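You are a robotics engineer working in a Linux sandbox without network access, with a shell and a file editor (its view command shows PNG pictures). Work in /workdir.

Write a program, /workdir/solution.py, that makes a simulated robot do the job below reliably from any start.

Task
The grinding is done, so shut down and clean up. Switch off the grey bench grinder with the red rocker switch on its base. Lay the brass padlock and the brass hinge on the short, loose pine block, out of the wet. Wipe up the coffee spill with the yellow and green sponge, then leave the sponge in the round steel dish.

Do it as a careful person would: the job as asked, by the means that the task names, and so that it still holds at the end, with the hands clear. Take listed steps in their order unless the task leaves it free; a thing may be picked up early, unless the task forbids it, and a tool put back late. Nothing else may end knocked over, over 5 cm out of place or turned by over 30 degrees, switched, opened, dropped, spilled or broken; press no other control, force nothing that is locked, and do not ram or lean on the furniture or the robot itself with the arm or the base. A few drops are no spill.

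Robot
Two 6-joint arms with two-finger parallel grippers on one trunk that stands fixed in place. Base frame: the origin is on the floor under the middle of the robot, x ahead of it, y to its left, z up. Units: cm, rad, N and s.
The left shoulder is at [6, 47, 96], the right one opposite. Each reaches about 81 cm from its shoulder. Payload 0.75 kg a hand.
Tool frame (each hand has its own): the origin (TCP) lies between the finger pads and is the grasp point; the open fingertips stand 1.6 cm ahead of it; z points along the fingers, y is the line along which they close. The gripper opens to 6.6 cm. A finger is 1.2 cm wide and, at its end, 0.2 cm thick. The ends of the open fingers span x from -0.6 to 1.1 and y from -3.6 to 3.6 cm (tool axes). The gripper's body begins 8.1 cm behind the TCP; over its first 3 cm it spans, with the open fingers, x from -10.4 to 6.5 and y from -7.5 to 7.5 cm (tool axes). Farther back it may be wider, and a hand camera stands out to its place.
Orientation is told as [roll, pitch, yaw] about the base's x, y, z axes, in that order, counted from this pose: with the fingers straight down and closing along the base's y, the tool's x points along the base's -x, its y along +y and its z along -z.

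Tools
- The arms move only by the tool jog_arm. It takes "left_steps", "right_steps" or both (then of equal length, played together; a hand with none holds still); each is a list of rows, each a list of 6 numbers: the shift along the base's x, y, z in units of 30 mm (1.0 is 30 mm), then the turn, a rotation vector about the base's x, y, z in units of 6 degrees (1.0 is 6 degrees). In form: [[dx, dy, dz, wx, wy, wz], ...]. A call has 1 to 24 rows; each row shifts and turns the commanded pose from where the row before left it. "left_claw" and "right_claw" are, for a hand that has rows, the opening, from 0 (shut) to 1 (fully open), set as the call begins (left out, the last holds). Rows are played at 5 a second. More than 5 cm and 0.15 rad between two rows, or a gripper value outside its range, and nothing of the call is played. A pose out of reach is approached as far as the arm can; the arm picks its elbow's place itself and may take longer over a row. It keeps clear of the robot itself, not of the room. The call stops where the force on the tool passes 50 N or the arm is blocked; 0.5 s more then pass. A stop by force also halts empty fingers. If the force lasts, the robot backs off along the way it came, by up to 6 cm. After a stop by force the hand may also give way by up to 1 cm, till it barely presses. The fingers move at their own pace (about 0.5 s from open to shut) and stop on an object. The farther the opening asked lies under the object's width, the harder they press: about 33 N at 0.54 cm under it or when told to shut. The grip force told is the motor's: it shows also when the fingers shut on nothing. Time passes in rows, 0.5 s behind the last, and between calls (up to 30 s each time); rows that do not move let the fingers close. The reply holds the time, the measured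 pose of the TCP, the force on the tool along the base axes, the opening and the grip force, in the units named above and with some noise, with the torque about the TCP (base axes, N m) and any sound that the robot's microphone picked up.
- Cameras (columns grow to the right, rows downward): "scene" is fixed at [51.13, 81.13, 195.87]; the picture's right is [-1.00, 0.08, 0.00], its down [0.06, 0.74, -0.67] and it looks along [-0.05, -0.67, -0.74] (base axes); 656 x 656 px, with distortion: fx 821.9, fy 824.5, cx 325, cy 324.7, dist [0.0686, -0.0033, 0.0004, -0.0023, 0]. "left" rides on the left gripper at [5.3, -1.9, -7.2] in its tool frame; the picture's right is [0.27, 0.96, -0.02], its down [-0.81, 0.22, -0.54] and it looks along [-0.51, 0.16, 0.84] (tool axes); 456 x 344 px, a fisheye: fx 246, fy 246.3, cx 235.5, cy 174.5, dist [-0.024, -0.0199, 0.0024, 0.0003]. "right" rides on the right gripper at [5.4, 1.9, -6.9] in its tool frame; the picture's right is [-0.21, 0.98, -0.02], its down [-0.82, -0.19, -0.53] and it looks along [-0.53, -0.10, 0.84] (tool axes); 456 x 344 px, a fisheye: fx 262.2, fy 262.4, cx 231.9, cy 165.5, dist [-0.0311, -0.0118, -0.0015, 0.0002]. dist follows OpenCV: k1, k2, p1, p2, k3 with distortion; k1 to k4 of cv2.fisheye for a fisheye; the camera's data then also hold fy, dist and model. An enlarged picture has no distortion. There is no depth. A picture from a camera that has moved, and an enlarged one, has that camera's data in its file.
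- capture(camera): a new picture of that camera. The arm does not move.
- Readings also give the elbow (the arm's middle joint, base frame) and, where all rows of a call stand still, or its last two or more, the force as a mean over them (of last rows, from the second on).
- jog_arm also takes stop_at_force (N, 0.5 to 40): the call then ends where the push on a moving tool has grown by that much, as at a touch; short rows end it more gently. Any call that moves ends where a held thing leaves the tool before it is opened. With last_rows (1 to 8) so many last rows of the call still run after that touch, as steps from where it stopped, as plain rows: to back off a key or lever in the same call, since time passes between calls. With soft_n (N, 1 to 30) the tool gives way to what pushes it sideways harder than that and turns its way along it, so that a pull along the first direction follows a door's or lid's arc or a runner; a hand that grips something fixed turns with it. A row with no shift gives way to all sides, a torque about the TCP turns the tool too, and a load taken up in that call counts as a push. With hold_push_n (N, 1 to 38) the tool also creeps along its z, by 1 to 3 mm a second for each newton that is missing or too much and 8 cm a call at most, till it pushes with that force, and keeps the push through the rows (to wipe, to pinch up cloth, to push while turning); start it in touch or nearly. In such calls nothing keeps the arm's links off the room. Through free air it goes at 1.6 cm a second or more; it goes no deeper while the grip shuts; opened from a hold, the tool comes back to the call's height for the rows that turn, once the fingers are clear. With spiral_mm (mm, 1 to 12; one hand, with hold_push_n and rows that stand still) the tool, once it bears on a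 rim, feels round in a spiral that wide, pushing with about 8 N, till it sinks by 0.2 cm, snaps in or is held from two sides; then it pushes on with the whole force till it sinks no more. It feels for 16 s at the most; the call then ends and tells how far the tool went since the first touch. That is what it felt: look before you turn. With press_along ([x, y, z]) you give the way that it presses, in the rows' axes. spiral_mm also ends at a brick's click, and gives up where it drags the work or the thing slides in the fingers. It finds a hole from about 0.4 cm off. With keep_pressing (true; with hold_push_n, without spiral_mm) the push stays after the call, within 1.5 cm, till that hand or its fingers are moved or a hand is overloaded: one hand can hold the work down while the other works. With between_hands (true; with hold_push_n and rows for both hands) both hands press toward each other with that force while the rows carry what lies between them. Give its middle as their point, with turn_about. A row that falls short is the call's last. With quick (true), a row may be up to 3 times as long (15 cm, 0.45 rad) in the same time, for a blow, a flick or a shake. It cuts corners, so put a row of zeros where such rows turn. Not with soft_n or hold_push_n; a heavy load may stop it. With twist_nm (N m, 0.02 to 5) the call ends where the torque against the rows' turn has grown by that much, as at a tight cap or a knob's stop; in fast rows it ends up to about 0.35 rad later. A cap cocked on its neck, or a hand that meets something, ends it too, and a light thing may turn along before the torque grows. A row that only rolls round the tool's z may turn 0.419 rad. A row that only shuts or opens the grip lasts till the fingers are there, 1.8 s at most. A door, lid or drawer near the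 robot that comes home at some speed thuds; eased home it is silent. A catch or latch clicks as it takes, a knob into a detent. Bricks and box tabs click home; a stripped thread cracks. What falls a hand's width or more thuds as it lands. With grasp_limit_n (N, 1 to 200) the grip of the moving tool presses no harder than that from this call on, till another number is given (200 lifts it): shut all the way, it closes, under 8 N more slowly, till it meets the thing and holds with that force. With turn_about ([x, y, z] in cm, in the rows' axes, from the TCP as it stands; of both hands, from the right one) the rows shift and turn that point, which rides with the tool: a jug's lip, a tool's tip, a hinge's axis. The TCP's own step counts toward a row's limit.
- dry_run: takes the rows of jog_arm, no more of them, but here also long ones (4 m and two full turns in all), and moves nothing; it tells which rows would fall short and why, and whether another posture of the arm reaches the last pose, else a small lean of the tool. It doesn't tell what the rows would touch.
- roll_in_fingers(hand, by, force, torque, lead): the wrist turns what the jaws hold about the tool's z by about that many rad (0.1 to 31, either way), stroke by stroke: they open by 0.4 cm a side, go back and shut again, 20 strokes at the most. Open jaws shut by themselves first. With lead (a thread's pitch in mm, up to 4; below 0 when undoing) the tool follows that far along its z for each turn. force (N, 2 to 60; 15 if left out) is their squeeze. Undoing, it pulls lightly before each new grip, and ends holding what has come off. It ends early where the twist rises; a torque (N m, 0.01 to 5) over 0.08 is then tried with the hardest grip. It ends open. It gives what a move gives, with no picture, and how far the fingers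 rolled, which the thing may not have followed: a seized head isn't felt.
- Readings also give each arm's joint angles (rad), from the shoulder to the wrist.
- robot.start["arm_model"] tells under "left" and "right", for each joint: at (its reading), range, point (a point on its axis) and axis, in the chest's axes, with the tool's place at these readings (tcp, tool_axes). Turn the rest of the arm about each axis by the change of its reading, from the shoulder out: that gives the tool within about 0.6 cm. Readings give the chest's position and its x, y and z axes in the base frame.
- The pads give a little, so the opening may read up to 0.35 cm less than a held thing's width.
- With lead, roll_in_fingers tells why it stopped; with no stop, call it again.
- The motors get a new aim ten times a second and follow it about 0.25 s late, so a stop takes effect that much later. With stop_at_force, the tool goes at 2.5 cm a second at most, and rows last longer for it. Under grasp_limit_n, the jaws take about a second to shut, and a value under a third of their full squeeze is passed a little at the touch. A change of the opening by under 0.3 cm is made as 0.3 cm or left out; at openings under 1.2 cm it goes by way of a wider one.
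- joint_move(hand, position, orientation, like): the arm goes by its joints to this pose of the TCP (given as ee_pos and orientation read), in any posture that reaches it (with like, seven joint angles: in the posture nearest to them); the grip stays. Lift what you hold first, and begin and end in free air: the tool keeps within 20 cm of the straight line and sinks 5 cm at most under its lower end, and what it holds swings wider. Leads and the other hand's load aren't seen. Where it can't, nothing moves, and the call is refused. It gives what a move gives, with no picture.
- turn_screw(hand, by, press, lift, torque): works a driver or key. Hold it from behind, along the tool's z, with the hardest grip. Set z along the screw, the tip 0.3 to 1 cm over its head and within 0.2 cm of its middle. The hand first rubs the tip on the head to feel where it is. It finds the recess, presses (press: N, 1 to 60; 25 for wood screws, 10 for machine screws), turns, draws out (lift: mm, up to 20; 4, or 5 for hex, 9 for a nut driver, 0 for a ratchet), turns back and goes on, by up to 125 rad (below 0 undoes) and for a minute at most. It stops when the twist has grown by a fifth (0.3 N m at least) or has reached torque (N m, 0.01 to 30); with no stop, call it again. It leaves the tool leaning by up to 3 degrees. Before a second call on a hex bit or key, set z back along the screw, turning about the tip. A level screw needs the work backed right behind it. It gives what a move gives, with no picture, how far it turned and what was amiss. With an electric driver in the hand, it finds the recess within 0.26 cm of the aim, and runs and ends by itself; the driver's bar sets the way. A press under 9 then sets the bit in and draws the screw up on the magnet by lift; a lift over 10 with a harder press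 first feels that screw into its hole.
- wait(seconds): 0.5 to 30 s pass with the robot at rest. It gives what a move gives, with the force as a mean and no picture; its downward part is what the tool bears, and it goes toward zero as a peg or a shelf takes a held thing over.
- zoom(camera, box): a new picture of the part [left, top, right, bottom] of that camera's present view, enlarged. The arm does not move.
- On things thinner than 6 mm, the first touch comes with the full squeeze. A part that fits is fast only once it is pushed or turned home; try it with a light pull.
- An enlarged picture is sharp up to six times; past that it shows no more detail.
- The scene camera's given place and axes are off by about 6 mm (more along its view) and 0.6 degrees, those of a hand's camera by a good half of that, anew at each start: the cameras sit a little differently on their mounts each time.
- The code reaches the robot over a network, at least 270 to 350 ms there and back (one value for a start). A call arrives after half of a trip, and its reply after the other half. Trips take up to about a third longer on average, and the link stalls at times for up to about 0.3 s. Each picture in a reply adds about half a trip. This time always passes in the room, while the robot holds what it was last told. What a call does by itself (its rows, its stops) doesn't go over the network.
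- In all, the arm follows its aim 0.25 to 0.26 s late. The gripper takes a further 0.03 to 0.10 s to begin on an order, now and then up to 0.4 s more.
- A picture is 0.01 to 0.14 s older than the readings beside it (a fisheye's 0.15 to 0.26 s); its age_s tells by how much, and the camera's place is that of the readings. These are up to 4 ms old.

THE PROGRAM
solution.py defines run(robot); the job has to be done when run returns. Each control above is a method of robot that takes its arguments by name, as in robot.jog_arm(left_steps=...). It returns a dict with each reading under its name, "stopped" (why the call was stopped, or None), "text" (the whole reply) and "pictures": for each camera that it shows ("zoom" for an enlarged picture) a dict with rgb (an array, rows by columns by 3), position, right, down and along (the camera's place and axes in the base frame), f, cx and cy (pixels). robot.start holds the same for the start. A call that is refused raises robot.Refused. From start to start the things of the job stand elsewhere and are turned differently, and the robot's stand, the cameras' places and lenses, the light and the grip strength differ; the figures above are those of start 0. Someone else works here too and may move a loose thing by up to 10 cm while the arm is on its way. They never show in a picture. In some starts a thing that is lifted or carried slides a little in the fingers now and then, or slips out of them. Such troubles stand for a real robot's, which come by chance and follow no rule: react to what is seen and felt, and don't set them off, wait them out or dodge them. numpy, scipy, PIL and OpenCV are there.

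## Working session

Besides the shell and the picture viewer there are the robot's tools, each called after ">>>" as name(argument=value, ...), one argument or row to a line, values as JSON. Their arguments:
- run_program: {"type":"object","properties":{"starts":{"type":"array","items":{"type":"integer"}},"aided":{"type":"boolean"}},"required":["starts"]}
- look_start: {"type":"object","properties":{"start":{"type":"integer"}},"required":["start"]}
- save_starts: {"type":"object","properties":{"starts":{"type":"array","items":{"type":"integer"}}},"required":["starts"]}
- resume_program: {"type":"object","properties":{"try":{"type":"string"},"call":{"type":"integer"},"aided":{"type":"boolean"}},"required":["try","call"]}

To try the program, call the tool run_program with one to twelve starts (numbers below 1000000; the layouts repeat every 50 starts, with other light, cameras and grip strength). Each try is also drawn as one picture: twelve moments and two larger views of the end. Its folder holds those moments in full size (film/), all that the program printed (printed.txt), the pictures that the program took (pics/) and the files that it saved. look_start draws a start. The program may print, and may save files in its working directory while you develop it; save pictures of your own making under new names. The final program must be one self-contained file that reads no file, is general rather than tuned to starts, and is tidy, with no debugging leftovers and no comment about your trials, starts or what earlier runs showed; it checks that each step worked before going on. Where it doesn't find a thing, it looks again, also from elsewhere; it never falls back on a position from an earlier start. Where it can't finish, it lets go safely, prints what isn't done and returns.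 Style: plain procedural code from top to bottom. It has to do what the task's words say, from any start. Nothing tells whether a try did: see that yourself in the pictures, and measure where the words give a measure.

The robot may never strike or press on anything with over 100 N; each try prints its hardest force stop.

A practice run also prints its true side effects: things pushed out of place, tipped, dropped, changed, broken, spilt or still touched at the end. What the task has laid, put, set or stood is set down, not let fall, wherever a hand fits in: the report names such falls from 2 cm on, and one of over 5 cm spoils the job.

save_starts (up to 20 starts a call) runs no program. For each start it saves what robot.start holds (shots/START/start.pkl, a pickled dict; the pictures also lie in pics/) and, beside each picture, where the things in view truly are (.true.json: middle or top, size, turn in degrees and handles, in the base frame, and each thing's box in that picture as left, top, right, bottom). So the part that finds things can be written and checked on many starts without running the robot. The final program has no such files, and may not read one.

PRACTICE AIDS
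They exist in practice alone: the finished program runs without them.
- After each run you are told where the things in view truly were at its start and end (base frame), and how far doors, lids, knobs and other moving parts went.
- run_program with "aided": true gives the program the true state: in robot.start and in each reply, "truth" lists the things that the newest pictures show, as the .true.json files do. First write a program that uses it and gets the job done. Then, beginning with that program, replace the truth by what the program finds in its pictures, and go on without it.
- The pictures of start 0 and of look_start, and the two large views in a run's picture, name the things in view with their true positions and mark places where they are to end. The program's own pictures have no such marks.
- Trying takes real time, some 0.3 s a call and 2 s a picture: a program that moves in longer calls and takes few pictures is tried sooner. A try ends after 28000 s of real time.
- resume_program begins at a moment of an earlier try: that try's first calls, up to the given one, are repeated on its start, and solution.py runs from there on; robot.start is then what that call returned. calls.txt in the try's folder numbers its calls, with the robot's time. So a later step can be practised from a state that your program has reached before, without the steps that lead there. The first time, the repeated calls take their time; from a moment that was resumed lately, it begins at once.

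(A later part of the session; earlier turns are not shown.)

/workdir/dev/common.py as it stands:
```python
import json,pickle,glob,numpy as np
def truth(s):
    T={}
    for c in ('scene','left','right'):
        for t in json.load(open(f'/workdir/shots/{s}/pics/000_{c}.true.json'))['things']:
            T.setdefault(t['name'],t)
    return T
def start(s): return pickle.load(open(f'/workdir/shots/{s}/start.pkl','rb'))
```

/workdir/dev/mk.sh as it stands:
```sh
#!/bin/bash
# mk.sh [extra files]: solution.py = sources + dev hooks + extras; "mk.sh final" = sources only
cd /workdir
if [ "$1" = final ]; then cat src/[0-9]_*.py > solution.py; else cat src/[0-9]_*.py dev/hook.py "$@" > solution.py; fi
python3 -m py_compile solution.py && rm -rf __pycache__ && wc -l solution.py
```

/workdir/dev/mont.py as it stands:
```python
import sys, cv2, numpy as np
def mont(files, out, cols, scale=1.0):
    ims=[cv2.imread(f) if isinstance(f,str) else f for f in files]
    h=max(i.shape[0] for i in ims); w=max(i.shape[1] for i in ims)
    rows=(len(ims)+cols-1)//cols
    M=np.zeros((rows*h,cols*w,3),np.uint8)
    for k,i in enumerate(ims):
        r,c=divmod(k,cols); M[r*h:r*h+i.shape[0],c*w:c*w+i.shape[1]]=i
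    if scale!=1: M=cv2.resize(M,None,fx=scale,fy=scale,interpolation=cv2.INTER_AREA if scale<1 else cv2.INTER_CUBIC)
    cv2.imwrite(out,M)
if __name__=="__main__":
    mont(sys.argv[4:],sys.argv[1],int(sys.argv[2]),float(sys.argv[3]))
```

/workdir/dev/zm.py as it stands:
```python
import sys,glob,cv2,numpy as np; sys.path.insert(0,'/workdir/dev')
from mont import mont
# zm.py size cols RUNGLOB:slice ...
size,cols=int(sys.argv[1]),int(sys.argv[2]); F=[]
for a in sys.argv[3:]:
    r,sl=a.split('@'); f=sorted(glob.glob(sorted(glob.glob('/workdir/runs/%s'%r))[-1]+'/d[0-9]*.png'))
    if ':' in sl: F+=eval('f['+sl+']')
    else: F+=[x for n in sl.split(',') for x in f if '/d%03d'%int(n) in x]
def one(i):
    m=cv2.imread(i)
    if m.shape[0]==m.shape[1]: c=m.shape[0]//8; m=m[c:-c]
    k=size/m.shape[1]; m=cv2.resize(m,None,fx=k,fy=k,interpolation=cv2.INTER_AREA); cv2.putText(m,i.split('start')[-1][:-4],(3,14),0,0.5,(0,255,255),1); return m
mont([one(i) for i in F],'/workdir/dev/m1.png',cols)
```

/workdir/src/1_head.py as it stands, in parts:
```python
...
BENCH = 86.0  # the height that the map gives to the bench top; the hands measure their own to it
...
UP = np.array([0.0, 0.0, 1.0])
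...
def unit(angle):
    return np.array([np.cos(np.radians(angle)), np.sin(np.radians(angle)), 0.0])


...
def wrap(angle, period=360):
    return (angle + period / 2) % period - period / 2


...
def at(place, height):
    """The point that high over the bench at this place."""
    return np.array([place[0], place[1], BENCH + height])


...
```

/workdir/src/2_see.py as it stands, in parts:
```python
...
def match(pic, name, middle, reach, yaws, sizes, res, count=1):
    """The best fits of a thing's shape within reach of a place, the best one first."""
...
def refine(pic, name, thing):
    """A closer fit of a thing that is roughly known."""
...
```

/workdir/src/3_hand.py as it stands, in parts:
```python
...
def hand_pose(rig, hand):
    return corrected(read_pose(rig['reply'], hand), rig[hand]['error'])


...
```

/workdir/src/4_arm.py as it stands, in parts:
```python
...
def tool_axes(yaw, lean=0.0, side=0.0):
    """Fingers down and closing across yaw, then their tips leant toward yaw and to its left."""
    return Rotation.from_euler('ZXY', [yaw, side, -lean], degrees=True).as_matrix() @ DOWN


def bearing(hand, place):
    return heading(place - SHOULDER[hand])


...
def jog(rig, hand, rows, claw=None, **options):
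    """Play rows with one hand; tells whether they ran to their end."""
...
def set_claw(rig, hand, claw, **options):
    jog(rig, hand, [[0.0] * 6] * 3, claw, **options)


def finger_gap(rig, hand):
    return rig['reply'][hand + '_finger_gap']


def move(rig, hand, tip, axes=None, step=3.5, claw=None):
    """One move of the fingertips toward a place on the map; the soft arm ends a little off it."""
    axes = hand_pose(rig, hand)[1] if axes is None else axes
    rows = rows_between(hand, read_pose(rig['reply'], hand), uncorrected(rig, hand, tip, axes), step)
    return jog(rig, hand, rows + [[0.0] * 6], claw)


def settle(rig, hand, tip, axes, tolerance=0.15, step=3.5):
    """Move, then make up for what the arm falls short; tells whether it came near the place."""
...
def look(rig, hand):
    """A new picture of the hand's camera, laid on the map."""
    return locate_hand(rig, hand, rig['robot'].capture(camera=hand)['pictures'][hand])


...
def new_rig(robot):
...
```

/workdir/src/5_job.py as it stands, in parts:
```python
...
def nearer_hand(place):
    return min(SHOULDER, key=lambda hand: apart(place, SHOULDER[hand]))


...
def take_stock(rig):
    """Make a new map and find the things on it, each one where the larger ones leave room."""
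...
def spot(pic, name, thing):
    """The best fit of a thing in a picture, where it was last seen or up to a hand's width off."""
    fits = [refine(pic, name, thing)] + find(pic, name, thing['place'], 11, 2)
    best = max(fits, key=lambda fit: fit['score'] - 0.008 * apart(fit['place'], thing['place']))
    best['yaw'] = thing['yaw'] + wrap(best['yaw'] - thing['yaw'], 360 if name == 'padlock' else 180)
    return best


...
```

View /workdir/dev/m1.png

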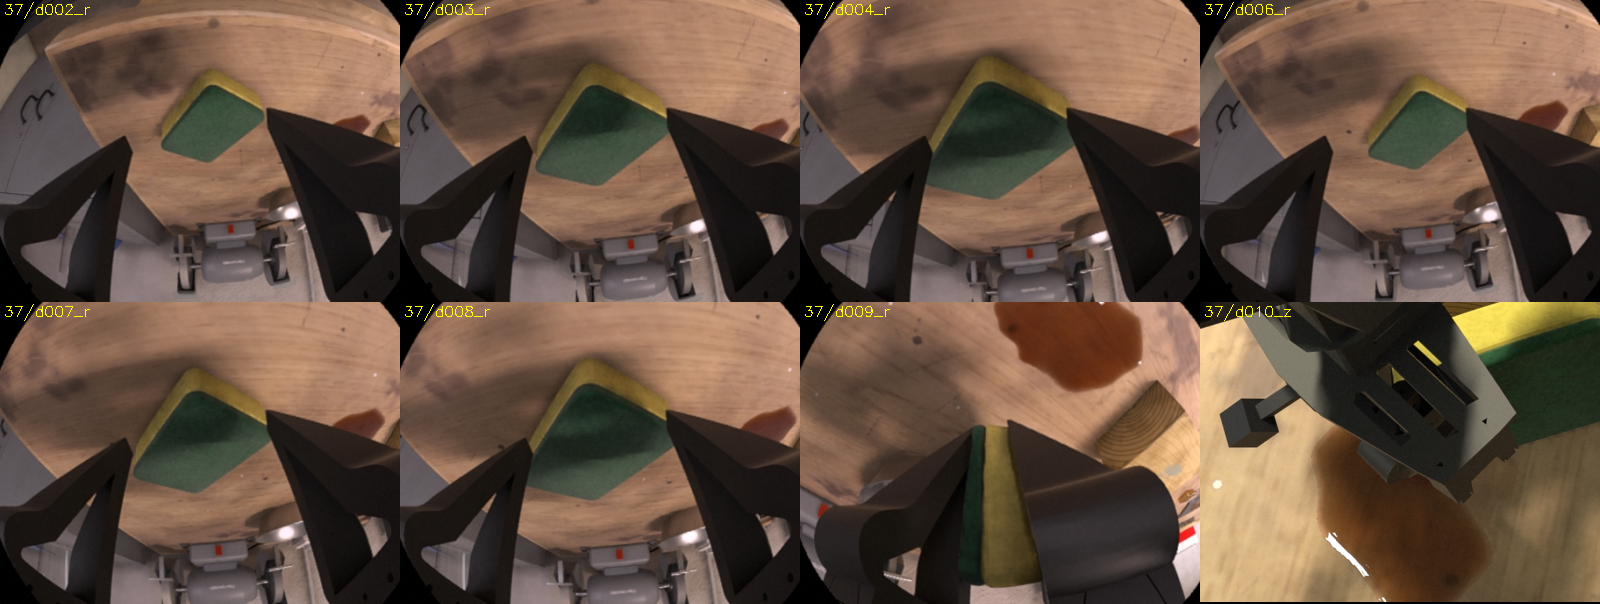

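```bash
cd /workdir && cat dev/x1.py dev/x2.py; python3 - <<'E'
import sys; sys.path.insert(0,'dev')
from common import *
for s in range(0,40,3):
    t=truth(s)
    x=t['sponge'] if isinstance(t,dict) else [a for a in t if a['name']=='sponge'][0]
    print(s,{k:v for k,v in x.items() if k not in('box','name')})
E
cat runs/015_start*/printed.txt | cut -c1-170 | head -70
```

```text
def run(robot):
    rig=new_rig(robot); survey(rig); m=rig['map']; h='right'
    sp=find(m,'sponge',MAP_MIDDLE,MAP_HALF,3)[0]; wet=find_spill(m); dish=find(m,'dish',MAP_MIDDLE,MAP_HALF,3)[0]
    b=bearing(h,sp['place']); yaw=b+wrap(sp['yaw']-b,180); L=20; A=tool_axes(yaw,L)
    def S(tag):
        z=SZ(rig,hand_pose(rig,h)[0],10); t=[t for t in z['truth'] if t['name']=='sponge']; SHOW(rig,h,tag); print('     ',t and (t[0]['centre'],t[0]['top_z']))
    move(rig,h,at(sp['place']-4*unit(yaw),11),A,claw=1); look(rig,h)
    settle(rig,h,at(sp['place']-1*unit(yaw),5.5),A); pic=look(rig,h); sp=refine(pic,'sponge',sp); print(sp)
    settle(rig,h,at(sp['place'],4.2),A,0.08); pic=look(rig,h); settle(rig,h,at(sp['place'],3.8),A,0.08); S('above')
    for z in(3.0,2.2,1.5,1.0):
        move(rig,h,at(sp['place'],z),A); SHOW(rig,h,'down')
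    look(rig,h); S('down')
    set_claw(rig,h,0.55); S('grip')
    rise(rig,h,8); look(rig,h); S('up')
    c=wet.mean(0); b=bearing(h,c); A=tool_axes(b,L); u=unit(b); v=unit(b+90)
    settle(rig,h,at(c-6*v,4),A); look(rig,h)
    for z in(3,2,1.5,1.0,0.6):
        move(rig,h,at(c-6*v,z),A); SHOW(rig,h,'down')
    S('pressed')
    move(rig,h,at(c,.6),A,step=1.5); S('mid'); look(rig,h)
    move(rig,h,at(c+6*v,.6),A,step=1.5); S('end')
    rise(rig,h); move(rig,h,at(c-15*u,14),A); SZ(rig,c,10)
def run(robot):
    rig=new_rig(robot); survey(rig); m=rig['map']; h='right'
    sp=find(m,'sponge',MAP_MIDDLE,MAP_HALF,3)[0]
    b=bearing(h,sp['place']); yaw=b+wrap(sp['yaw']-b,180); L=20; A=tool_axes(yaw,L)
    move(rig,h,at(sp['place']-4*unit(yaw),11),A,claw=1); look(rig,h)
    for k,(kind,par) in enumerate([('roll',12),('roll',-12),('roll',12),('roll',-12)]):
        settle(rig,h,at(sp['place']-1*unit(yaw),5.5),A,.4); pic=look(rig,h); sp=spot(pic,'sponge',sp); yaw=b+wrap(sp['yaw']-b,180); A=tool_axes(yaw,L); P=sp['place']; v=unit(yaw+90); fs=[]; ys=[]
        def mv(p,a,**kw):
            move(rig,h,p,a,**kw); fs.append(rig['reply'][h+'_finger_force']); ys.append(round(float((hand_pose(rig,h)[0]-P)@v),2))
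        if kind=='roll':
            s=np.sign(par)
            def low(off,z,side):
                a=tool_axes(yaw,L,side); return at(P-s*v*(3.3+off),z)+s*3.3*a[:,1],a
            settle(rig,h,*low(.8,4,par),.3); settle(rig,h,*low(.8,2.4,par),.2)
            mv(*low(-.3,2.4,par),step=.6); mv(*low(-.7,2.4,par*.5),step=.6); mv(*low(-1.1,2.3,0),step=.6); P=P+s*v*1.1
            for z in(1.5,1.1): mv(at(P,z),A)
        else:
            P=P+par*v; settle(rig,h,at(P,4.2),A,.1); settle(rig,h,at(P,3.7),A,.06)
            for z in(3.3,2.9,2.5,1.8,1.1): mv(at(P,z),A)
            if kind=='wig':
                for o in(1.5,-1.5,0): mv(at(P+o*v,1.1),A,step=1)
        look(rig,h); set_claw(rig,h,0.55); f0=rig['reply'][h+'_finger_force']; rise(rig,h,5); look(rig,h)
        print(kind,par,'f',fs,'shut',f0,'lifted',rig['reply'][h+'_finger_force'],finger_gap(rig,h))
        settle(rig,h,at(P,1.2),A,.3); set_claw(rig,h,1); p=hand_pose(rig,h)[0]; move(rig,h,p+2.5*UP,A,step=1); print('   after opening',hand_pose(rig,h)[0][2]-p[2],[t['centre'] for t in robot.capture(camera=h)['truth'] if t['name']=='sponge']); rise(rig,h,6); sp['place']=P
0 {'centre': [37.5, -34.4, 87.5], 'corners': [[42.4, -36.7, 87.6], [37.7, -29.0, 88.8], [32.6, -32.1, 86.2], [37.3, -39.8, 86.2]], 'top_z': 89.1}
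3 {'centre': [47.4, -35.2, 87.3], 'corners': [[52.1, -32.6, 86.0], [43.1, -31.9, 87.4], [42.7, -37.8, 86.0], [51.6, -38.5, 86.0]], 'top_z': 88.9}
6 {'centre': [45.3, -51.5, 88.0], 'corners': [[50.3, -49.4, 86.6], [45.2, -46.1, 86.6], [40.4, -53.6, 88.0], [45.4, -56.9, 86.6]], 'top_z': 89.5}
9 {'centre': [41.3, -33.4, 88.5], 'corners': [[46.7, -32.8, 88.6], [38.8, -28.6, 87.2], [36.0, -34.0, 88.6], [43.9, -38.1, 89.8]], 'top_z': 90.0}
12 {'centre': [34.8, -20.5, 88.5], 'corners': [[39.7, -18.2, 88.5], [34.6, -15.1, 87.2], [29.9, -22.7, 87.2], [35.0, -25.9, 87.2]], 'top_z': 90.0}
15 {'centre': [57.1, -28.7, 88.6], 'corners': [[62.5, -29.0, 87.2], [55.3, -23.7, 89.8], [51.7, -28.5, 87.2], [58.9, -33.8, 87.2]], 'top_z': 90.1}
18 {'centre': [35.4, -18.4, 88.3], 'corners': [[40.7, -17.4, 87.0], [32.5, -13.8, 87.0], [30.1, -19.3, 87.0], [38.2, -22.9, 88.4]], 'top_z': 89.9}
21 {'centre': [56.2, -31.8, 87.2], 'corners': [[60.0, -35.6, 85.9], [58.3, -26.8, 88.5], [52.4, -27.9, 85.9], [54.1, -36.7, 85.9]], 'top_z': 88.8}
24 {'centre': [51.7, -24.1, 87.3], 'corners': [[56.7, -26.3, 87.4], [51.9, -18.7, 86.0], [46.8, -21.8, 87.4], [51.6, -29.4, 88.5]], 'top_z': 88.8}
27 {'centre': [34.0, -32.0, 86.7], 'corners': [[37.8, -28.2, 85.4], [32.0, -27.0, 85.4], [30.1, -35.8, 86.7], [36.0, -37.0, 85.4]], 'top_z': 88.2}
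30 {'centre': [50.9, -23.3, 88.0], 'corners': [[56.2, -24.5, 86.7], [54.1, -18.9, 86.7], [45.7, -22.0, 88.0], [47.8, -27.7, 86.7]], 'top_z': 89.5}
33 {'centre': [47.3, -34.5, 88.2], 'corners': [[51.9, -37.4, 86.9], [48.3, -29.2, 86.9], [42.8, -31.6, 88.3], [46.4, -39.8, 89.5]], 'top_z': 89.8}
36 {'centre': [45.8, -39.4, 87.5], 'corners': [[48.5, -44.0, 86.2], [49.1, -35.1, 86.2], [43.1, -34.7, 87.6], [42.5, -43.7, 88.8]], 'top_z': 89.0}
39 {'centre': [43.4, 13.6, 87.3], 'corners': [[48.3, 15.9, 86.0], [39.4, 17.2, 88.6], [38.6, 11.3, 86.0], [47.4, 10.0, 86.0]], 'top_z': 88.9}
roll 12 f [0.0, 0.0, 0.1, 0.0, 0.1] shut 7.5 lifted 7.1 3.81
   after opening 1.1192333304603181 [[60.0, -33.6, 87.8]]
roll -12 f [0.0, 0.0, 0.0, 0.0, 0.1] shut 0.1 lifted 0.0 3.61
   after opening 1.4300309078149098 [[61.3, -33.7, 89.4]]
roll 12 f [0.0, 0.0, 0.1, 0.1, 0.1] shut 0.0 lifted 0.2 3.61
   after opening 1.9887614283838673 [[61.3, -33.7, 89.4]]
roll -12 f [0.0, 0.0, 0.0, 0.0, 0.0] shut 0.1 lifted 0.1 3.61
   after opening 1.3389008767178439 [[61.9, -34.0, 89.4]]
STOP in run t38 r [ 42.94 -29.27   1.72] r41.0 ylS [-6.5 20.1  0.5] W37.4 F [-2. -2.  1.] gap 3.74 7.1 ['stopped in row 3 (right hand): the held thing left the tool; the 
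roll 12 f [0.1, 0.0, 0.0, 0.0, 0.0] shut 7.1 lifted 6.4 3.71
   after opening 0.7490781950086784 [[45.0, -31.9, 88.1]]
roll -12 f [0.1, 0.1, 0.1, 0.1, 0.1] shut 0.0 lifted 0.0 3.65
   after opening 0.8304317109412267 [[44.4, -32.5, 89.1]]
roll 12 f [0.1, 0.0, 0.1, 0.1, 0.2] shut 0.0 lifted 0.1 3.65
   after opening 0.7715016811730493 [[44.4, -32.5, 89.1]]
roll -12 f [0.1, 0.1, 0.1, 0.4, 0.1] shut 0.2 lifted 0.0 3.65
   after opening 0.9117671564141148 [[44.3, -34.3, 89.1]]
roll 12 f [0.1, 0.1, 0.0, 0.1, 0.1] shut 0.1 lifted 0.1 3.59
   after opening 1.2601848878820476 [[33.0, -30.2, 88.9]]
roll -12 f [0.1, 0.1, 0.0, 0.1, 0.1] shut 0.1 lifted 0.0 3.59
   after opening 1.368490562491374 [[32.8, -30.5, 88.9]]
roll 12 f [0.0, 0.0, 0.0, 0.2, 0.0] shut 0.0 lifted 0.1 3.63
   after opening 1.2341722811865878 [[23.7, -32.2, 87.3]]
roll -12 f [0.1, 0.0, 0.1, 0.0, 0.1] shut 0.0 lifted 0.1 3.59
   after opening 1.637936119461557 [[25.2, -32.4, 88.9]]
```

```bash
cd /workdir && grep -n -A32 "^def straddle" runs/015_start10/solution.py | head -60; grep -E "pick|straddle" runs/012_start3/log.txt | tail -22 | cut -c1-150
```

```text
(no output)
```

```bash
cd /workdir && ls runs/015_start10 | grep png | tr '\n' ' '; python3 dev/zm.py 400 4 '015_start10@4,5,7,8' '015_start29@4,5,7,8' '015_start37@3,4,5,7'; sed -n 1,45p runs/015_start37/log.txt | cut -c1-130
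```

```text
d002_r.png d003_r.png d004_r.png d005_r.png d006_r.png d007_r.png d008_r.png d009_r.png d010_r.png d011_r.png d012_r.png d013_r.png d014_r.png film.png   park[14] t4 l [ 9.13 20.87 22.86] r26.3 ylS [-83.   -0.5  -0.8] W43.6 F [  3. -12.   4.] gap 6.59 0.0 
  park[14] t7 r [  9.06 -20.86  22.48] r26.3 ylS [83.1 -0.8  0.8] W43.4 F [ 3. 12.  8.] gap 6.59 0.1 
SURVEY 1
  run[20] t16 r [ 29.46 -28.18  11.29] r30.1 ylS [-42.   21.5  -0.7] W37.0 F [-6. -7. -4.] gap 6.59 0.0 
LOOK 2 True err [-0.4 -0.5 -0.3] [0.41 1.35 0.72] t16 r [ 29.87 -26.83  12.01] r31.2 ylS [-42.3  22.2  -0.7] W37.0 F [-6. -7. -4.]
  run[4] t18 r [ 32.13 -29.59   5.88] r31.4 ylS [-43.2  19.9   0.6] W33.0 F [1. 3. 6.] gap 6.59 0.1 
LOOK 3 True err [-0.4 -0.5 -0.1] [0.27 1.29 0.72] t18 r [ 31.99 -29.65   5.88] r31.3 ylS [-43.   19.9   0.6] W33.0 F [1. 3. 6.] ga
> spot sponge -> {pla=[ 32.6 -30.3  86. ] yaw=137.30 siz=1.00 sco=1.59}
  run[3] t21 r [ 31.97 -30.93   4.03] r30.5 ylS [-42.5  19.9  10.5] W28.1 F [ 8. 10. -0.] gap 6.59 0.1 
  run[2] t22 r [ 32.06 -31.04   4.65] r30.6 ylS [-43.   20.1  12.4] W27.8 F [ 9. 10.  2.] gap 6.59 0.1 
  run[2] t24 r [ 32.07 -30.88   3.79] r30.7 ylS [-42.5  19.9  12.9] W27.2 F [-0.  3.  8.] gap 6.59 0.0 
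  run[2] t25 r [ 32.1  -31.1    3.18] r30.6 ylS [-43.   20.3  12.5] W27.0 F [3. 0. 6.] gap 6.59 0.0 
  mv[3] t26 r [ 32.52 -30.37   2.68] r31.3 ylS [-42.8  19.9  11.3] W27.9 F [-8. -9. -0.] gap 6.59 0.1 
  mv[3] t28 r [ 33.14 -29.84   2.77] r32.1 ylS [-42.8  20.1   6.1] W30.5 F [-8. -9. -0.] gap 6.59 0.1 
  mv[3] t29 r [ 33.3  -29.47   2.26] r32.4 ylS [-42.6  19.7  -0. ] W32.6 F [-8. -8. -2.] gap 6.59 0.0 
  mv[2] t31 r [ 33.55 -29.34   1.87] r32.7 ylS [-42.6  20.2   0.3] W32.6 F [ 1. -1.  5.] gap 6.59 0.1 
  mv[2] t32 r [ 33.45 -29.34   1.11] r32.6 ylS [-42.6  20.1   0.2] W32.3 F [2. 2. 8.] gap 6.59 0.1 
LOOK 4 False err [-0.4 -0.5 -0.1] [0.27 1.29 0.72] t32 r [ 33.45 -29.34   1.11] r32.6 ylS [-42.6  20.1   0.2] W32.3 F [2. 2. 8.] g
  run[3] t34 r [ 33.45 -29.34   1.11] r32.6 ylS [-42.6  20.1   0.2] W32.3 F [1. 2. 6.] gap 3.59 0.1 
  rise[3] t36 r [ 32.91 -29.88   3.73] r31.9 ylS [-42.7  19.9  -1.9] W33.3 F [ -0.  -2. -10.] gap 3.59 0.1 
LOOK 5 True err [-0.  -0.6  0. ] [0.31 1.25 0.64] t36 r [ 32.96 -29.91   3.65] r31.9 ylS [-42.6  19.7  -1.6] W33.3 F [ -0.  -2. -1
  run[2] t38 r [ 33.82 -29.16   2.39] r33.0 ylS [-42.6  20.1   2. ] W32.7 F [2. 4. 7.] gap 3.61 0.1 
  run[2] t39 r [ 33.41 -29.57   1.28] r32.5 ylS [-42.7  20.1   0.1] W32.4 F [3. 2. 7.] gap 3.61 0.2 
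  run[3] t41 r [ 33.4  -29.57   1.27] r32.5 ylS [-42.7  20.1   0.1] W32.4 F [-1.  0.  0.] gap 6.59 0.0 
  run[4] t42 r [ 32.95 -29.83   2.53] r32.0 ylS [-43.   19.9  -1.9] W33.1 F [ -0.  -1. -10.] gap 6.59 0.1 
  rise[3] t44 r [ 33.12 -29.7    6.03] r32.2 ylS [-42.8  19.9  -1.9] W34.7 F [ -1.  -1. -11.] gap 6.59 0.1 
  run[2] t46 r [ 32.83 -28.68   5.97] r32.5 ylS [-42.4  19.8   0.2] W34.4 F [10.  9. -0.] gap 6.59 0.0 
LOOK 6 True err [-0.5 -0.5 -0.2] [0.29 1.3  0.72] t46 r [ 32.81 -28.64   6.05] r32.5 ylS [-42.6  20.1  -0.1] W34.4 F [10.  9. -0.]
> spot sponge -> {pla=[ 37.7 -34.8  86. ] yaw=138.60 siz=0.94 sco=0.49}
  run[4] t49 r [ 38.13 -34.1    4.97] r34.6 ylS [-41.5  19.7 -10.6] W37.7 F [-13.  -8.  -3.] gap 6.59 0.1 
  run[2] t50 r [ 38.46 -34.12   3.31] r34.9 ylS [-41.5  20.3 -12.1] W37.6 F [-3. -3.  4.] gap 6.59 0.0 
  mv[4] t52 r [ 37.61 -34.84   2.32] r33.9 ylS [-41.2  19.8 -13.2] W36.7 F [11.  8. -2.] gap 6.59 0.1 
  mv[3] t53 r [ 37.29 -35.27   2.87] r33.4 ylS [-41.3  20.   -6.1] W34.2 F [11.  8. -2.] gap 6.59 0.1 
  mv[3] t55 r [ 36.97 -35.55   2.39] r33.0 ylS [-41.5  19.9   0.3] W31.8 F [11.  7. -2.] gap 6.59 0.0 
  mv[2] t56 r [ 37.21 -35.49   2.21] r33.3 ylS [-41.4  20.2   1.2] W31.6 F [2. 2. 7.] gap 6.59 0.1 
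  mv[2] t58 r [ 37.1  -35.62   1.13] r33.1 ylS [-41.7  20.4   0. ] W31.4 F [3. 2. 7.] gap 6.59 0.1 
LOOK 7 False err [-0.5 -0.5 -0.2] [0.29 1.3  0.72] t58 r [ 37.1  -35.62   1.13] r33.1 ylS [-41.7  20.4   0. ] W31.4 F [3. 2. 7.] g
  run[3] t60 r [ 37.09 -35.62   1.1 ] r33.1 ylS [-41.7  20.4   0. ] W31.4 F [-0. -0.  5.] gap 3.59 0.1 
  rise[3] t61 r [ 36.52 -35.95   3.77] r32.5 ylS [-41.9  19.7  -1.9] W32.5 F [ -2.  -1. -11.] gap 3.59 0.0 
LOOK 8 True err [-0.3 -0.4  0.1] [0.18 1.24 0.73] t61 r [ 36.4  -36.     3.78] r32.3 ylS [-41.6  19.6  -1.8] W32.5 F [ -2.  -1. -1
  run[2] t63 r [ 37.53 -35.24   2.38] r33.7 ylS [-41.   20.5   1.7] W31.9 F [3. 1. 6.] gap 3.59 0.0 
  run[2] t64 r [ 37.02 -35.51   1.11] r33.1 ylS [-41.5  19.8   0.2] W31.5 F [-2. -2.  2.] gap 3.59 0.0 
  run[3] t66 r [ 36.95 -35.55   1.05] r33.0 ylS [-41.7  19.9   0.1] W31.5 F [6. 2. 6.] gap 6.59 0.1 
  run[4] t68 r [ 36.5  -35.83   2.42] r32.5 ylS [-41.3  19.4  -2. ] W32.2 F [ -1.  -1. -10.] gap 6.59 0.1 
  rise[3] t70 r [ 36.67 -35.74   6.1 ] r32.7 ylS [-41.2  19.4  -2. ] W33.9 F [-2. -1. -9.] gap 6.59 0.0 
```

View /workdir/dev/m1.png

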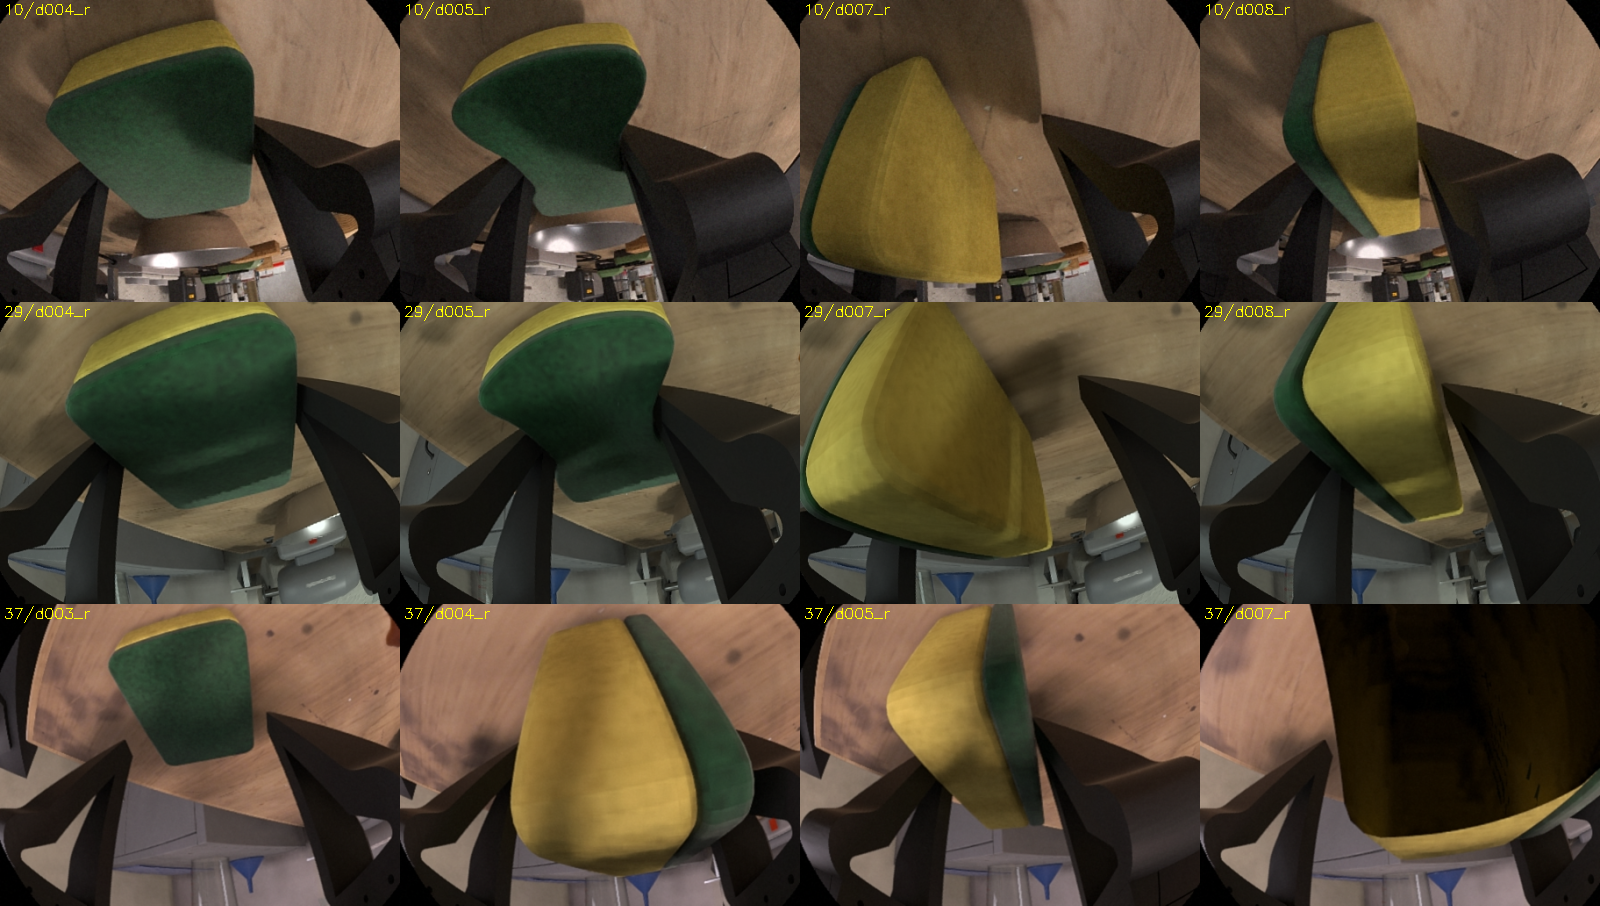

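```bash
cd /workdir && cat > dev/x5.py <<'E'
def fine(pic,sp):
    sp=refine(pic,'sponge',sp)
    return match(pic,'sponge',sp['place'],0.2,sp['yaw']+np.array([-.6,0,.6]),sp['size']+np.array([-.01,0,.01]),40)[0]
def run(robot):
    rig=new_rig(robot); take_stock(rig); sp=rig['things']['sponge']; h=nearer_hand(sp['place'])
    b=bearing(h,sp['place']); sp['yaw']=yaw=b+wrap(sp['yaw']-b,180); L=25; A=tool_axes(yaw,L)
    move(rig,h,at(sp['place']-4*unit(yaw),11),A,claw=1); look(rig,h)
    for off in (0,.1,-.1,.17,-.17,.25,-.25,0):
        settle(rig,h,at(sp['place'],8),A,.4); sp=spot(look(rig,h),'sponge',sp); ys=[]; fs=[]; ms=[]
        for k,z in enumerate(np.arange(7.2,1.1,-.4)):
            v=unit(sp['yaw']+90)
            if z>5: A=tool_axes(sp['yaw'],L)
            move(rig,h,at(sp['place']+off*v,z),A); ys.append(round(100*float((hand_pose(rig,h)[0]-sp['place'])@v)))
            if z<3: fs.append(rig['reply'][h+'_finger_force'])
            if k in(3,6,9):
                s2=fine(look(rig,h),sp); ms.append(round(100*float((hand_pose(rig,h)[0]-s2['place'])@v)))
                if k<9: sp=s2
                else: sp['place']=sp['place']+v*((hand_pose(rig,h)[0]-sp['place'])@v-ys[-1]/100)
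        look(rig,h); set_claw(rig,h,0.8); f0=rig['reply'][h+'_finger_force'],finger_gap(rig,h); set_claw(rig,h,1)
        p=hand_pose(rig,h)[0]
        for z in np.arange(.3,3,.4): move(rig,h,p+z*UP,A)
        top=[t['top_z']-t['centre'][2] for t in robot.capture(camera=h)['truth'] if t['name']=='sponge']
        print(off,_n[0],ys[5:13],ms,'f',fs,f0,np.round(top,1))
        if top and top[0]>2: break
E
dev/mk.sh dev/x5.py
```

```text
1133 solution.py
```

>>> run_program(
  starts=[37,29,10],
  aided=true,
)

```text
start 37: the program ran to its end; ended at 104 s after 72 calls; force stops 0; side effects: sponge tipped; sponge was laid on the spill, not wiped over it; the hand isn't clear of sponge; picture: runs/018_start37/film.png
truly, at the start (base frame, cm): bench grinder switch middle [76.7, -30.9, 88.5], turned to 7.0 degrees (shut -7.0, open 7.0); padlock middle [42.5, 34.8, 86.4], turned 33.0 degrees; pine block middle [41.2, 3.3, 87.9], turned 96.0 degrees; hinge middle [29.6, 29.8, 86.1], turned 85.0 degrees; sponge middle [32.3, -31.4, 87.3]; steel parts dish middle [61.5, -15.2, 87.9], turned 43.0 degrees; bench charger plug middle [57.7, 1.7, 86.4], turned -113.0 degrees; sanding block middle [58.6, 7.7, 87.2], turned -6.0 degrees; thick screw middle [51.5, 30.8, 86.0], turned 56.0 degrees; bench battery charger middle [63.5, 18.7, 88.2], turned -88.0 degrees
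truly, at the end (base frame, cm): bench grinder switch middle [76.7, -30.9, 88.5], turned to 7.0 degrees (shut -7.0, open 7.0); padlock middle [42.5, 34.8, 86.4], turned 33.0 degrees; pine block middle [41.2, 3.3, 87.9], turned 96.0 degrees; hinge middle [29.6, 29.8, 86.1], turned 85.0 degrees; sponge middle [31.4, -34.1, 88.9]; steel parts dish middle [61.5, -15.2, 87.9], turned 43.0 degrees; bench charger plug middle [57.7, 1.7, 86.4], turned -113.0 degrees
truly, parts that move: bench grinder switch turns from -7 (shut) to 7 (open) degrees: 7 at the start, 7 to 7 on the way, 7 at the end
0 7 [5, 6, -7, -5, 1, -3, -2, -3] [3, 3, 1] f [0.0, 0.0, 0.0, 0.1, 0.1] (4.4, 5.38) [1.8]
STOP in run t93 r [ 31.09 -30.9    0.98] r29.8 ylS [-42.7  25.1  -0. ] W29.4 F [-2. -3.  0.] gap 5.25 2.9 ['stopped in row 2 (right hand): the held thing left the tool; the commanded pose is now the measured one']
0.1 12 [7, 13, 2, 12, 11, 3, 2, 21] [8, 11, 9] f [0.5, 0.7, 0.7, 0.7, 0.7] (2.9, 5.25) [3.3]

start 29: the program ran to its end; ended at 199 s after 142 calls; force stops 0; side effects: sponge tipped; sponge is still touched; sponge was laid on the spill, not wiped over it; picture: runs/018_start29/film.png
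truly, at the start (base frame, cm): bench grinder switch middle [84.5, -24.6, 88.6], turned to 7.0 degrees (shut -7.0, open 7.0); padlock middle [46.8, 19.7, 86.6], turned 172.0 degrees; pine block middle [39.0, 7.1, 88.0], turned 5.0 degrees; hinge middle [34.3, 30.3, 86.2], turned -148.0 degrees; sponge middle [44.3, -32.6, 87.5]; steel parts dish middle [66.2, -24.0, 88.1], turned -109.0 degrees; sanding block middle [59.8, 10.6, 87.3], turned 14.0 degrees; thick screw middle [50.4, 32.6, 86.2], turned 1.0 degrees; steel plate middle [39.0, 42.8, 86.2], turned -121.0 degrees; bench charger plug middle [64.4, 0.4, 86.5], turned -85.0 degrees; thick screw middle [52.2, 37.9, 86.2], turned -4.0 degrees; bench battery charger middle [64.5, 22.7, 88.3], turned -80.0 degrees; measuring jug middle [72.5, -66.6, 97.1], turned -75.0 degrees
truly, at the end (base frame, cm): bench grinder switch middle [84.5, -24.6, 88.6], turned to 7.0 degrees (shut -7.0, open 7.0); padlock middle [46.8, 19.7, 86.6], turned 172.0 degrees; pine block middle [39.0, 7.1, 88.0], turned 5.0 degrees; hinge middle [34.3, 30.3, 86.2], turned -148.0 degrees; sponge middle [55.4, -34.6, 89.3]; steel parts dish middle [66.2, -24.0, 88.1], turned -109.0 degrees; measuring jug middle [72.5, -66.6, 97.1], turned -75.0 degrees; bench charger plug middle [64.4, 0.4, 86.5], turned -85.0 degrees; bench grinder wheels middle [92.0, -24.3, 98.4], turned to 3557786.0 degrees (shut 0.0, open 180.0); steel plate middle [39.0, 42.8, 86.2], turned -121.0 degrees
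truly, parts that move: bench grinder switch turns from -7 (shut) to 7 (open) degrees: 7 at the start, 7 to 7 on the way, 7 at the end; bench grinder wheels turns from 0 (shut) to 180 (open) degrees: 1.43498e+06 at the start, 1.43498e+06 to 3.55779e+06 on the way, 3.55779e+06 at the end
STOP in run t57 r [ 42.79 -30.57   1.76] r40.3 ylS [-7.3 25.   0.6] W35.3 F [-1. -1.  0.] gap 5.25 3.6 ['stopped in row 2 (right hand): the held thing left the tool; the commanded pose is now the measured one']
0 7 [-5, 1, 18, 1, -1, -3, -12, -3] [4, 5, 0] f [0.0, 0.0, 0.0, 0.0, 0.1] (3.6, 5.25) [1.9]
0.1 12 [25, 13, -17, 20, 7, 0, 3, 3] [126, -71, -2] f [0.0, 0.1, 0.6, 0.0, 0.3] (4.0, 5.38) [2.]
-0.1 17 [16, 16, 92, 80, 40, 24, 9, 3] [16, 123, 250] f [0.3, 0.0, 0.2, 0.1, 0.1] (2.4, 5.34) [1.5]
0.17 22 [21, 19, 25, 24, 19, 18, 22, 14] [7, 17, 20] f [0.1, 0.0, 0.2, 0.1, 0.1] (2.1, 5.12) [3.5]

start 10: the program ran to its end; ended at 147 s after 104 calls; force stops 0; side effects: sponge is still touched; sponge was laid on the spill, not wiped over it; picture: runs/018_start10/film.png
truly, at the start (base frame, cm): bench grinder switch middle [83.2, -23.6, 89.0], turned to 7.0 degrees (shut -7.0, open 7.0); padlock middle [47.0, 23.8, 86.9], turned -136.0 degrees; pine block middle [38.5, 5.6, 88.4], turned -80.0 degrees; hinge middle [38.1, 22.3, 86.6], turned 4.0 degrees; sponge middle [61.1, -33.6, 87.8]; steel parts dish middle [64.9, -15.1, 88.4], turned -85.0 degrees; sanding block middle [56.6, 10.8, 87.7], turned 15.0 degrees; thick screw middle [50.4, 33.1, 86.5], turned 24.0 degrees; thick screw middle [55.3, 31.3, 86.5], turned 25.0 degrees; bench battery charger middle [61.2, 22.8, 88.7], turned -77.0 degrees; thick screw middle [45.9, 40.5, 86.5], turned -96.0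 degrees; bench charger plug middle [64.6, 3.9, 86.9], turned -77.0 degrees; driver chuck middle [63.2, 39.9, 105.2], turned to 0.0 degrees (shut 0.0, open 360.0); steel plate middle [31.8, 52.5, 86.6], turned -90.0 degrees
truly, at the end (base frame, cm): bench grinder switch middle [83.2, -23.6, 89.0], turned to 7.0 degrees (shut -7.0, open 7.0); padlock middle [47.0, 23.8, 86.9], turned -136.0 degrees; pine block middle [38.5, 5.6, 88.4], turned -80.0 degrees; hinge middle [38.1, 22.3, 86.6], turned 4.0 degrees; sponge middle [61.2, -33.5, 91.2]; steel parts dish middle [64.9, -15.1, 88.4], turned -85.0 degrees; bench grinder wheels middle [90.7, -23.0, 98.7], turned to 2636234.8 degrees (shut 0.0, open 180.0); bench charger plug middle [64.6, 3.9, 86.9], turned -77.0 degrees; hard-wired grinder flex middle [90.6, -8.0, 87.1]; sanding block middle [56.6, 10.8, 87.7], turned 15.0 degrees
truly, parts that move: bench grinder switch turns from -7 (shut) to 7 (open) degrees: 7 at the start, 7 to 7 on the way, 7 at the end; driver chuck turns from 0 (shut) to 360 (open) degrees: 0 at the start, 0 to 0 on the way, 0 at the end; bench grinder wheels turns from 0 (shut) to 180 (open) degrees: 485740 at the start, 485740 to 2.63623e+06 on the way, 2.63623e+06 at the end
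STOP in run t53 r [ 60.93 -33.49   1.02] r56.6 ylS [85.4 25.   0.1] W55.9 F [5. 0. 1.] gap 5.28 4.2 ['stopped in row 3 (right hand): the held thing left the tool; the commanded pose is now the measured one']
0 7 [-14, -9, -4, -9, 1, -2, 2, 7] [14, -10, 0] f [0.2, 0.1, 0.0, 0.1, 0.0] (4.2, 5.28) [1.7]
0.1 12 [21, 18, 5, 0, 7, 3, 10, 9] [-3, 15, 6] f [0.1, 0.0, 0.0, 0.0, 0.8] (4.1, 5.39) [1.6]
STOP in run t136 r [ 60.9  -33.23   1.18] r56.6 ylS [86.4 25.3  0.2] W56.2 F [1. 0. 2.] gap 5.21 3.0 ['stopped in row 3 (right hand): the held thing left the tool; the commanded pose is now the measured one']
-0.1 17 [-14, -9, -25, -17, 3, 5, -14, -18] [-19, -6, -4] f [0.2, 0.7, 0.6, 0.5, 0.7] (3.0, 5.21) [2.4]
```

```bash
cd /workdir && python3 dev/zm.py 320 5 '018_start37@6,7,8,11,12' '018_start29@6,7,8,9,10' '018_start10@6,7,8,16,17'
```

```text
(no output)
```

View /workdir/dev/m1.png

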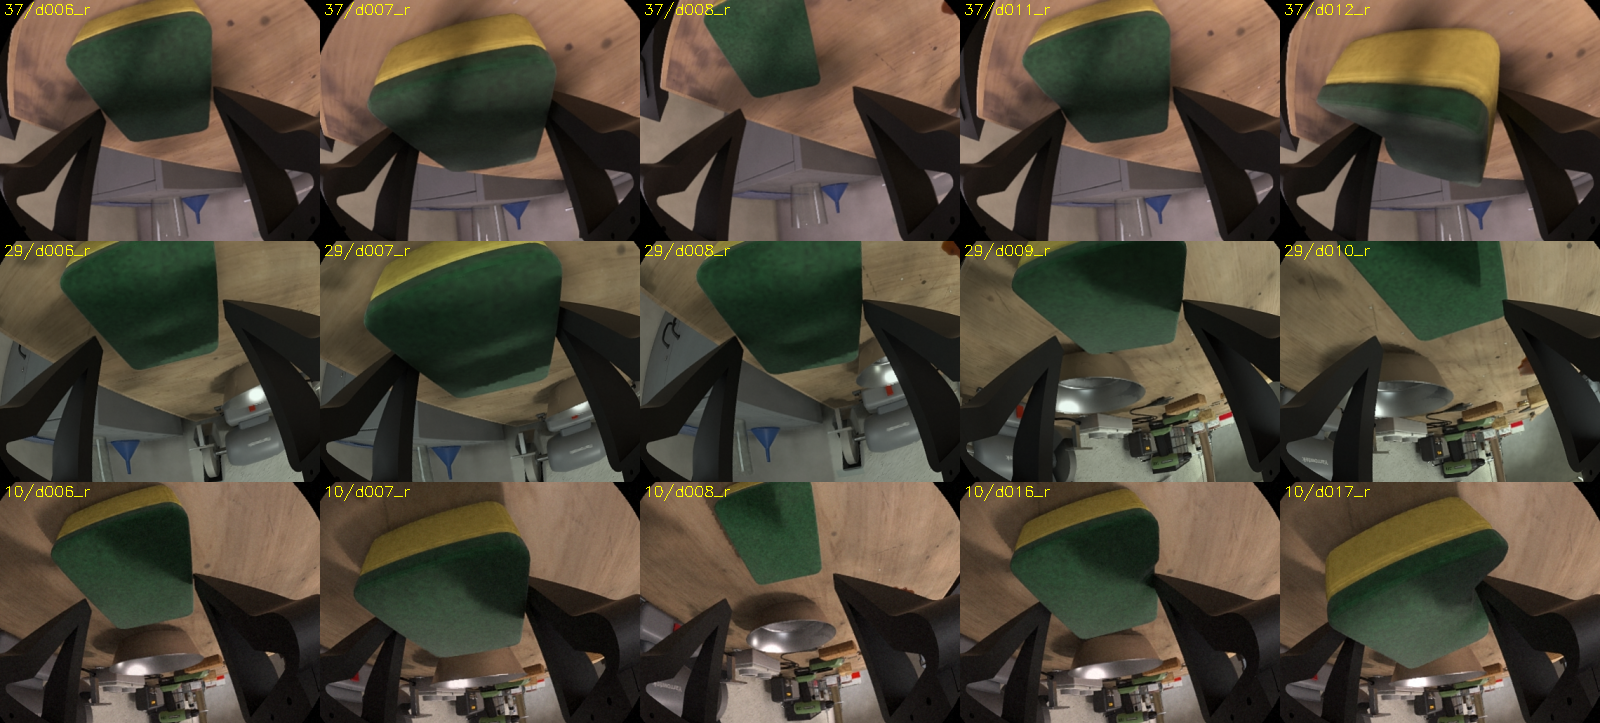

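```bash
cd /workdir
cat > dev/x6.py <<'E'
def run(robot):
    rig=new_rig(robot); h='right'
    for P,dy,L in (((45,-30),0,25),((45,-30),40,25),((45,-30),80,25),((45,-30),80,0),((58,-30),-50,25)):
        P=at(P,0); yaw=bearing(h,P)+dy; A=tool_axes(yaw,L); v=unit(yaw+90)
        for n,g in ((1,0),(4,0),(1,1),(4,1)):
            settle(rig,h,at(P,13),A,.3); ys=[]; e=0
            for k in range(14):
                d=(-.4*UP-g*e*v)/3/n
                jog(rig,h,[list(d)+[0,0,0]]*n+[[0]*6]); e=float((hand_pose(rig,h)[0]-P)@v); ys.append(round(100*e))
            print(dy,L,n,g,*ys,'z%.1f'%(hand_pose(rig,h)[0][2]-BENCH))
E
dev/mk.sh dev/x6.py
```

```text
1119 solution.py
```

>>> run_program(
  starts=[37],
  aided=true,
)

```text
start 37: the program ran to its end; ended at 498 s after 319 calls; force stops 0; side effects: sponge was laid on the spill, not wiped over it; picture: runs/019_start37/film.png
truly, at the start (base frame, cm): bench grinder switch middle [76.7, -30.9, 88.5], turned to 7.0 degrees (shut -7.0, open 7.0); padlock middle [42.5, 34.8, 86.4], turned 33.0 degrees; pine block middle [41.2, 3.3, 87.9], turned 96.0 degrees; hinge middle [29.6, 29.8, 86.1], turned 85.0 degrees; sponge middle [32.3, -31.4, 87.3]; steel parts dish middle [61.5, -15.2, 87.9], turned 43.0 degrees; bench charger plug middle [57.7, 1.7, 86.4], turned -113.0 degrees; sanding block middle [58.6, 7.7, 87.2], turned -6.0 degrees; thick screw middle [51.5, 30.8, 86.0], turned 56.0 degrees; bench battery charger middle [63.5, 18.7, 88.2], turned -88.0 degrees
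truly, at the end (base frame, cm): bench grinder switch middle [76.7, -30.9, 88.5], turned to 7.0 degrees (shut -7.0, open 7.0); padlock middle [42.5, 34.8, 86.4], turned 33.0 degrees; pine block middle [41.2, 3.3, 87.9], turned 96.0 degrees; hinge middle [29.6, 29.8, 86.1], turned 85.0 degrees; sponge middle [32.3, -31.4, 87.3]; steel parts dish middle [61.5, -15.2, 87.9], turned 43.0 degrees; bench grinder wheels middle [84.2, -31.7, 98.2], turned to 8641940.9 degrees (shut 0.0, open 180.0); bench charger plug middle [57.7, 1.7, 86.4], turned -113.0 degrees; hard-wired grinder flex middle [86.8, -17.0, 86.6]; sanding block middle [58.6, 7.7, 87.2], turned -6.0 degrees; thick screw middle [51.5, 30.8, 86.0], turned 56.0 degrees; measuring jug middle [63.4, -71.9, 96.9], turned -72.0 degrees; bench battery charger middle [63.5, 18.7, 88.2], turned -88.0 degrees
truly, parts that move: bench grinder switch turns from -7 (shut) to 7 (open) degrees: 7 at the start, 7 to 7 on the way, 7 at the end; bench grinder wheels turns from 0 (shut) to 180 (open) degrees: 153151 at the start, 153151 to 8.64194e+06 on the way, 8.64194e+06 at the end
0 25 1 0 2 0 -1 -6 -9 -10 -11 -14 -15 -14 -19 -20 -21 -19 z8.5
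0 25 4 0 2 1 -1 2 2 3 1 2 4 6 6 5 3 6 z9.2
0 25 1 1 11 -9 -8 -8 -6 -1 0 -1 5 5 0 2 1 -3 z9.0
0 25 4 1 -3 0 0 -1 -1 1 -1 1 1 3 3 -2 0 0 z9.1
40 25 1 0 -19 -35 -41 -37 -38 -34 -30 -30 -37 -32 -32 -26 -33 -35 z8.0
40 25 4 0 -7 -26 -22 -23 -26 -21 -19 -15 -18 -19 -20 -21 -20 -16 z9.3
40 25 1 1 -20 -23 -8 7 6 8 4 2 7 1 -6 -2 -4 -1 z8.9
40 25 4 1 -18 -24 -1 7 0 4 -2 -2 2 3 -4 2 -3 0 z9.2
80 25 1 0 0 -19 -16 -22 -29 -21 -18 -23 -22 -19 -15 -12 -19 -19 z7.8
80 25 4 0 -6 -27 -11 -14 -12 -16 -16 -15 -15 -9 -15 -9 -16 -10 z9.3
80 25 1 1 -14 -16 2 0 1 3 -5 12 2 2 -2 5 -8 -2 z8.2
80 25 4 1 -2 -21 2 1 4 2 1 5 4 6 1 3 -10 2 z9.1
80 0 1 0 -13 -33 -30 -27 -22 -28 -33 -28 -26 -32 -29 -25 -21 -29 z7.8
80 0 4 0 -19 -25 -24 -27 -31 -20 -23 -27 -25 -25 -23 -17 -28 -22 z9.2
80 0 1 1 -1 -5 -2 6 -2 -7 4 4 -8 10 -1 -3 -6 4 z7.4
80 0 4 1 -11 -19 2 6 -3 10 1 6 -10 1 7 5 -2 -13 z9.2
-50 25 1 0 16 13 18 22 16 20 23 14 18 16 11 14 21 18 z8.2
-50 25 4 0 17 33 29 30 25 27 23 21 20 22 19 14 12 15 z8.7
-50 25 1 1 32 13 -3 2 3 -1 6 -1 -4 -1 0 -6 -7 -3 z8.8
-50 25 4 1 -10 5 4 -3 -2 0 -2 -3 -2 3 -4 1 6 3 z8.0
```

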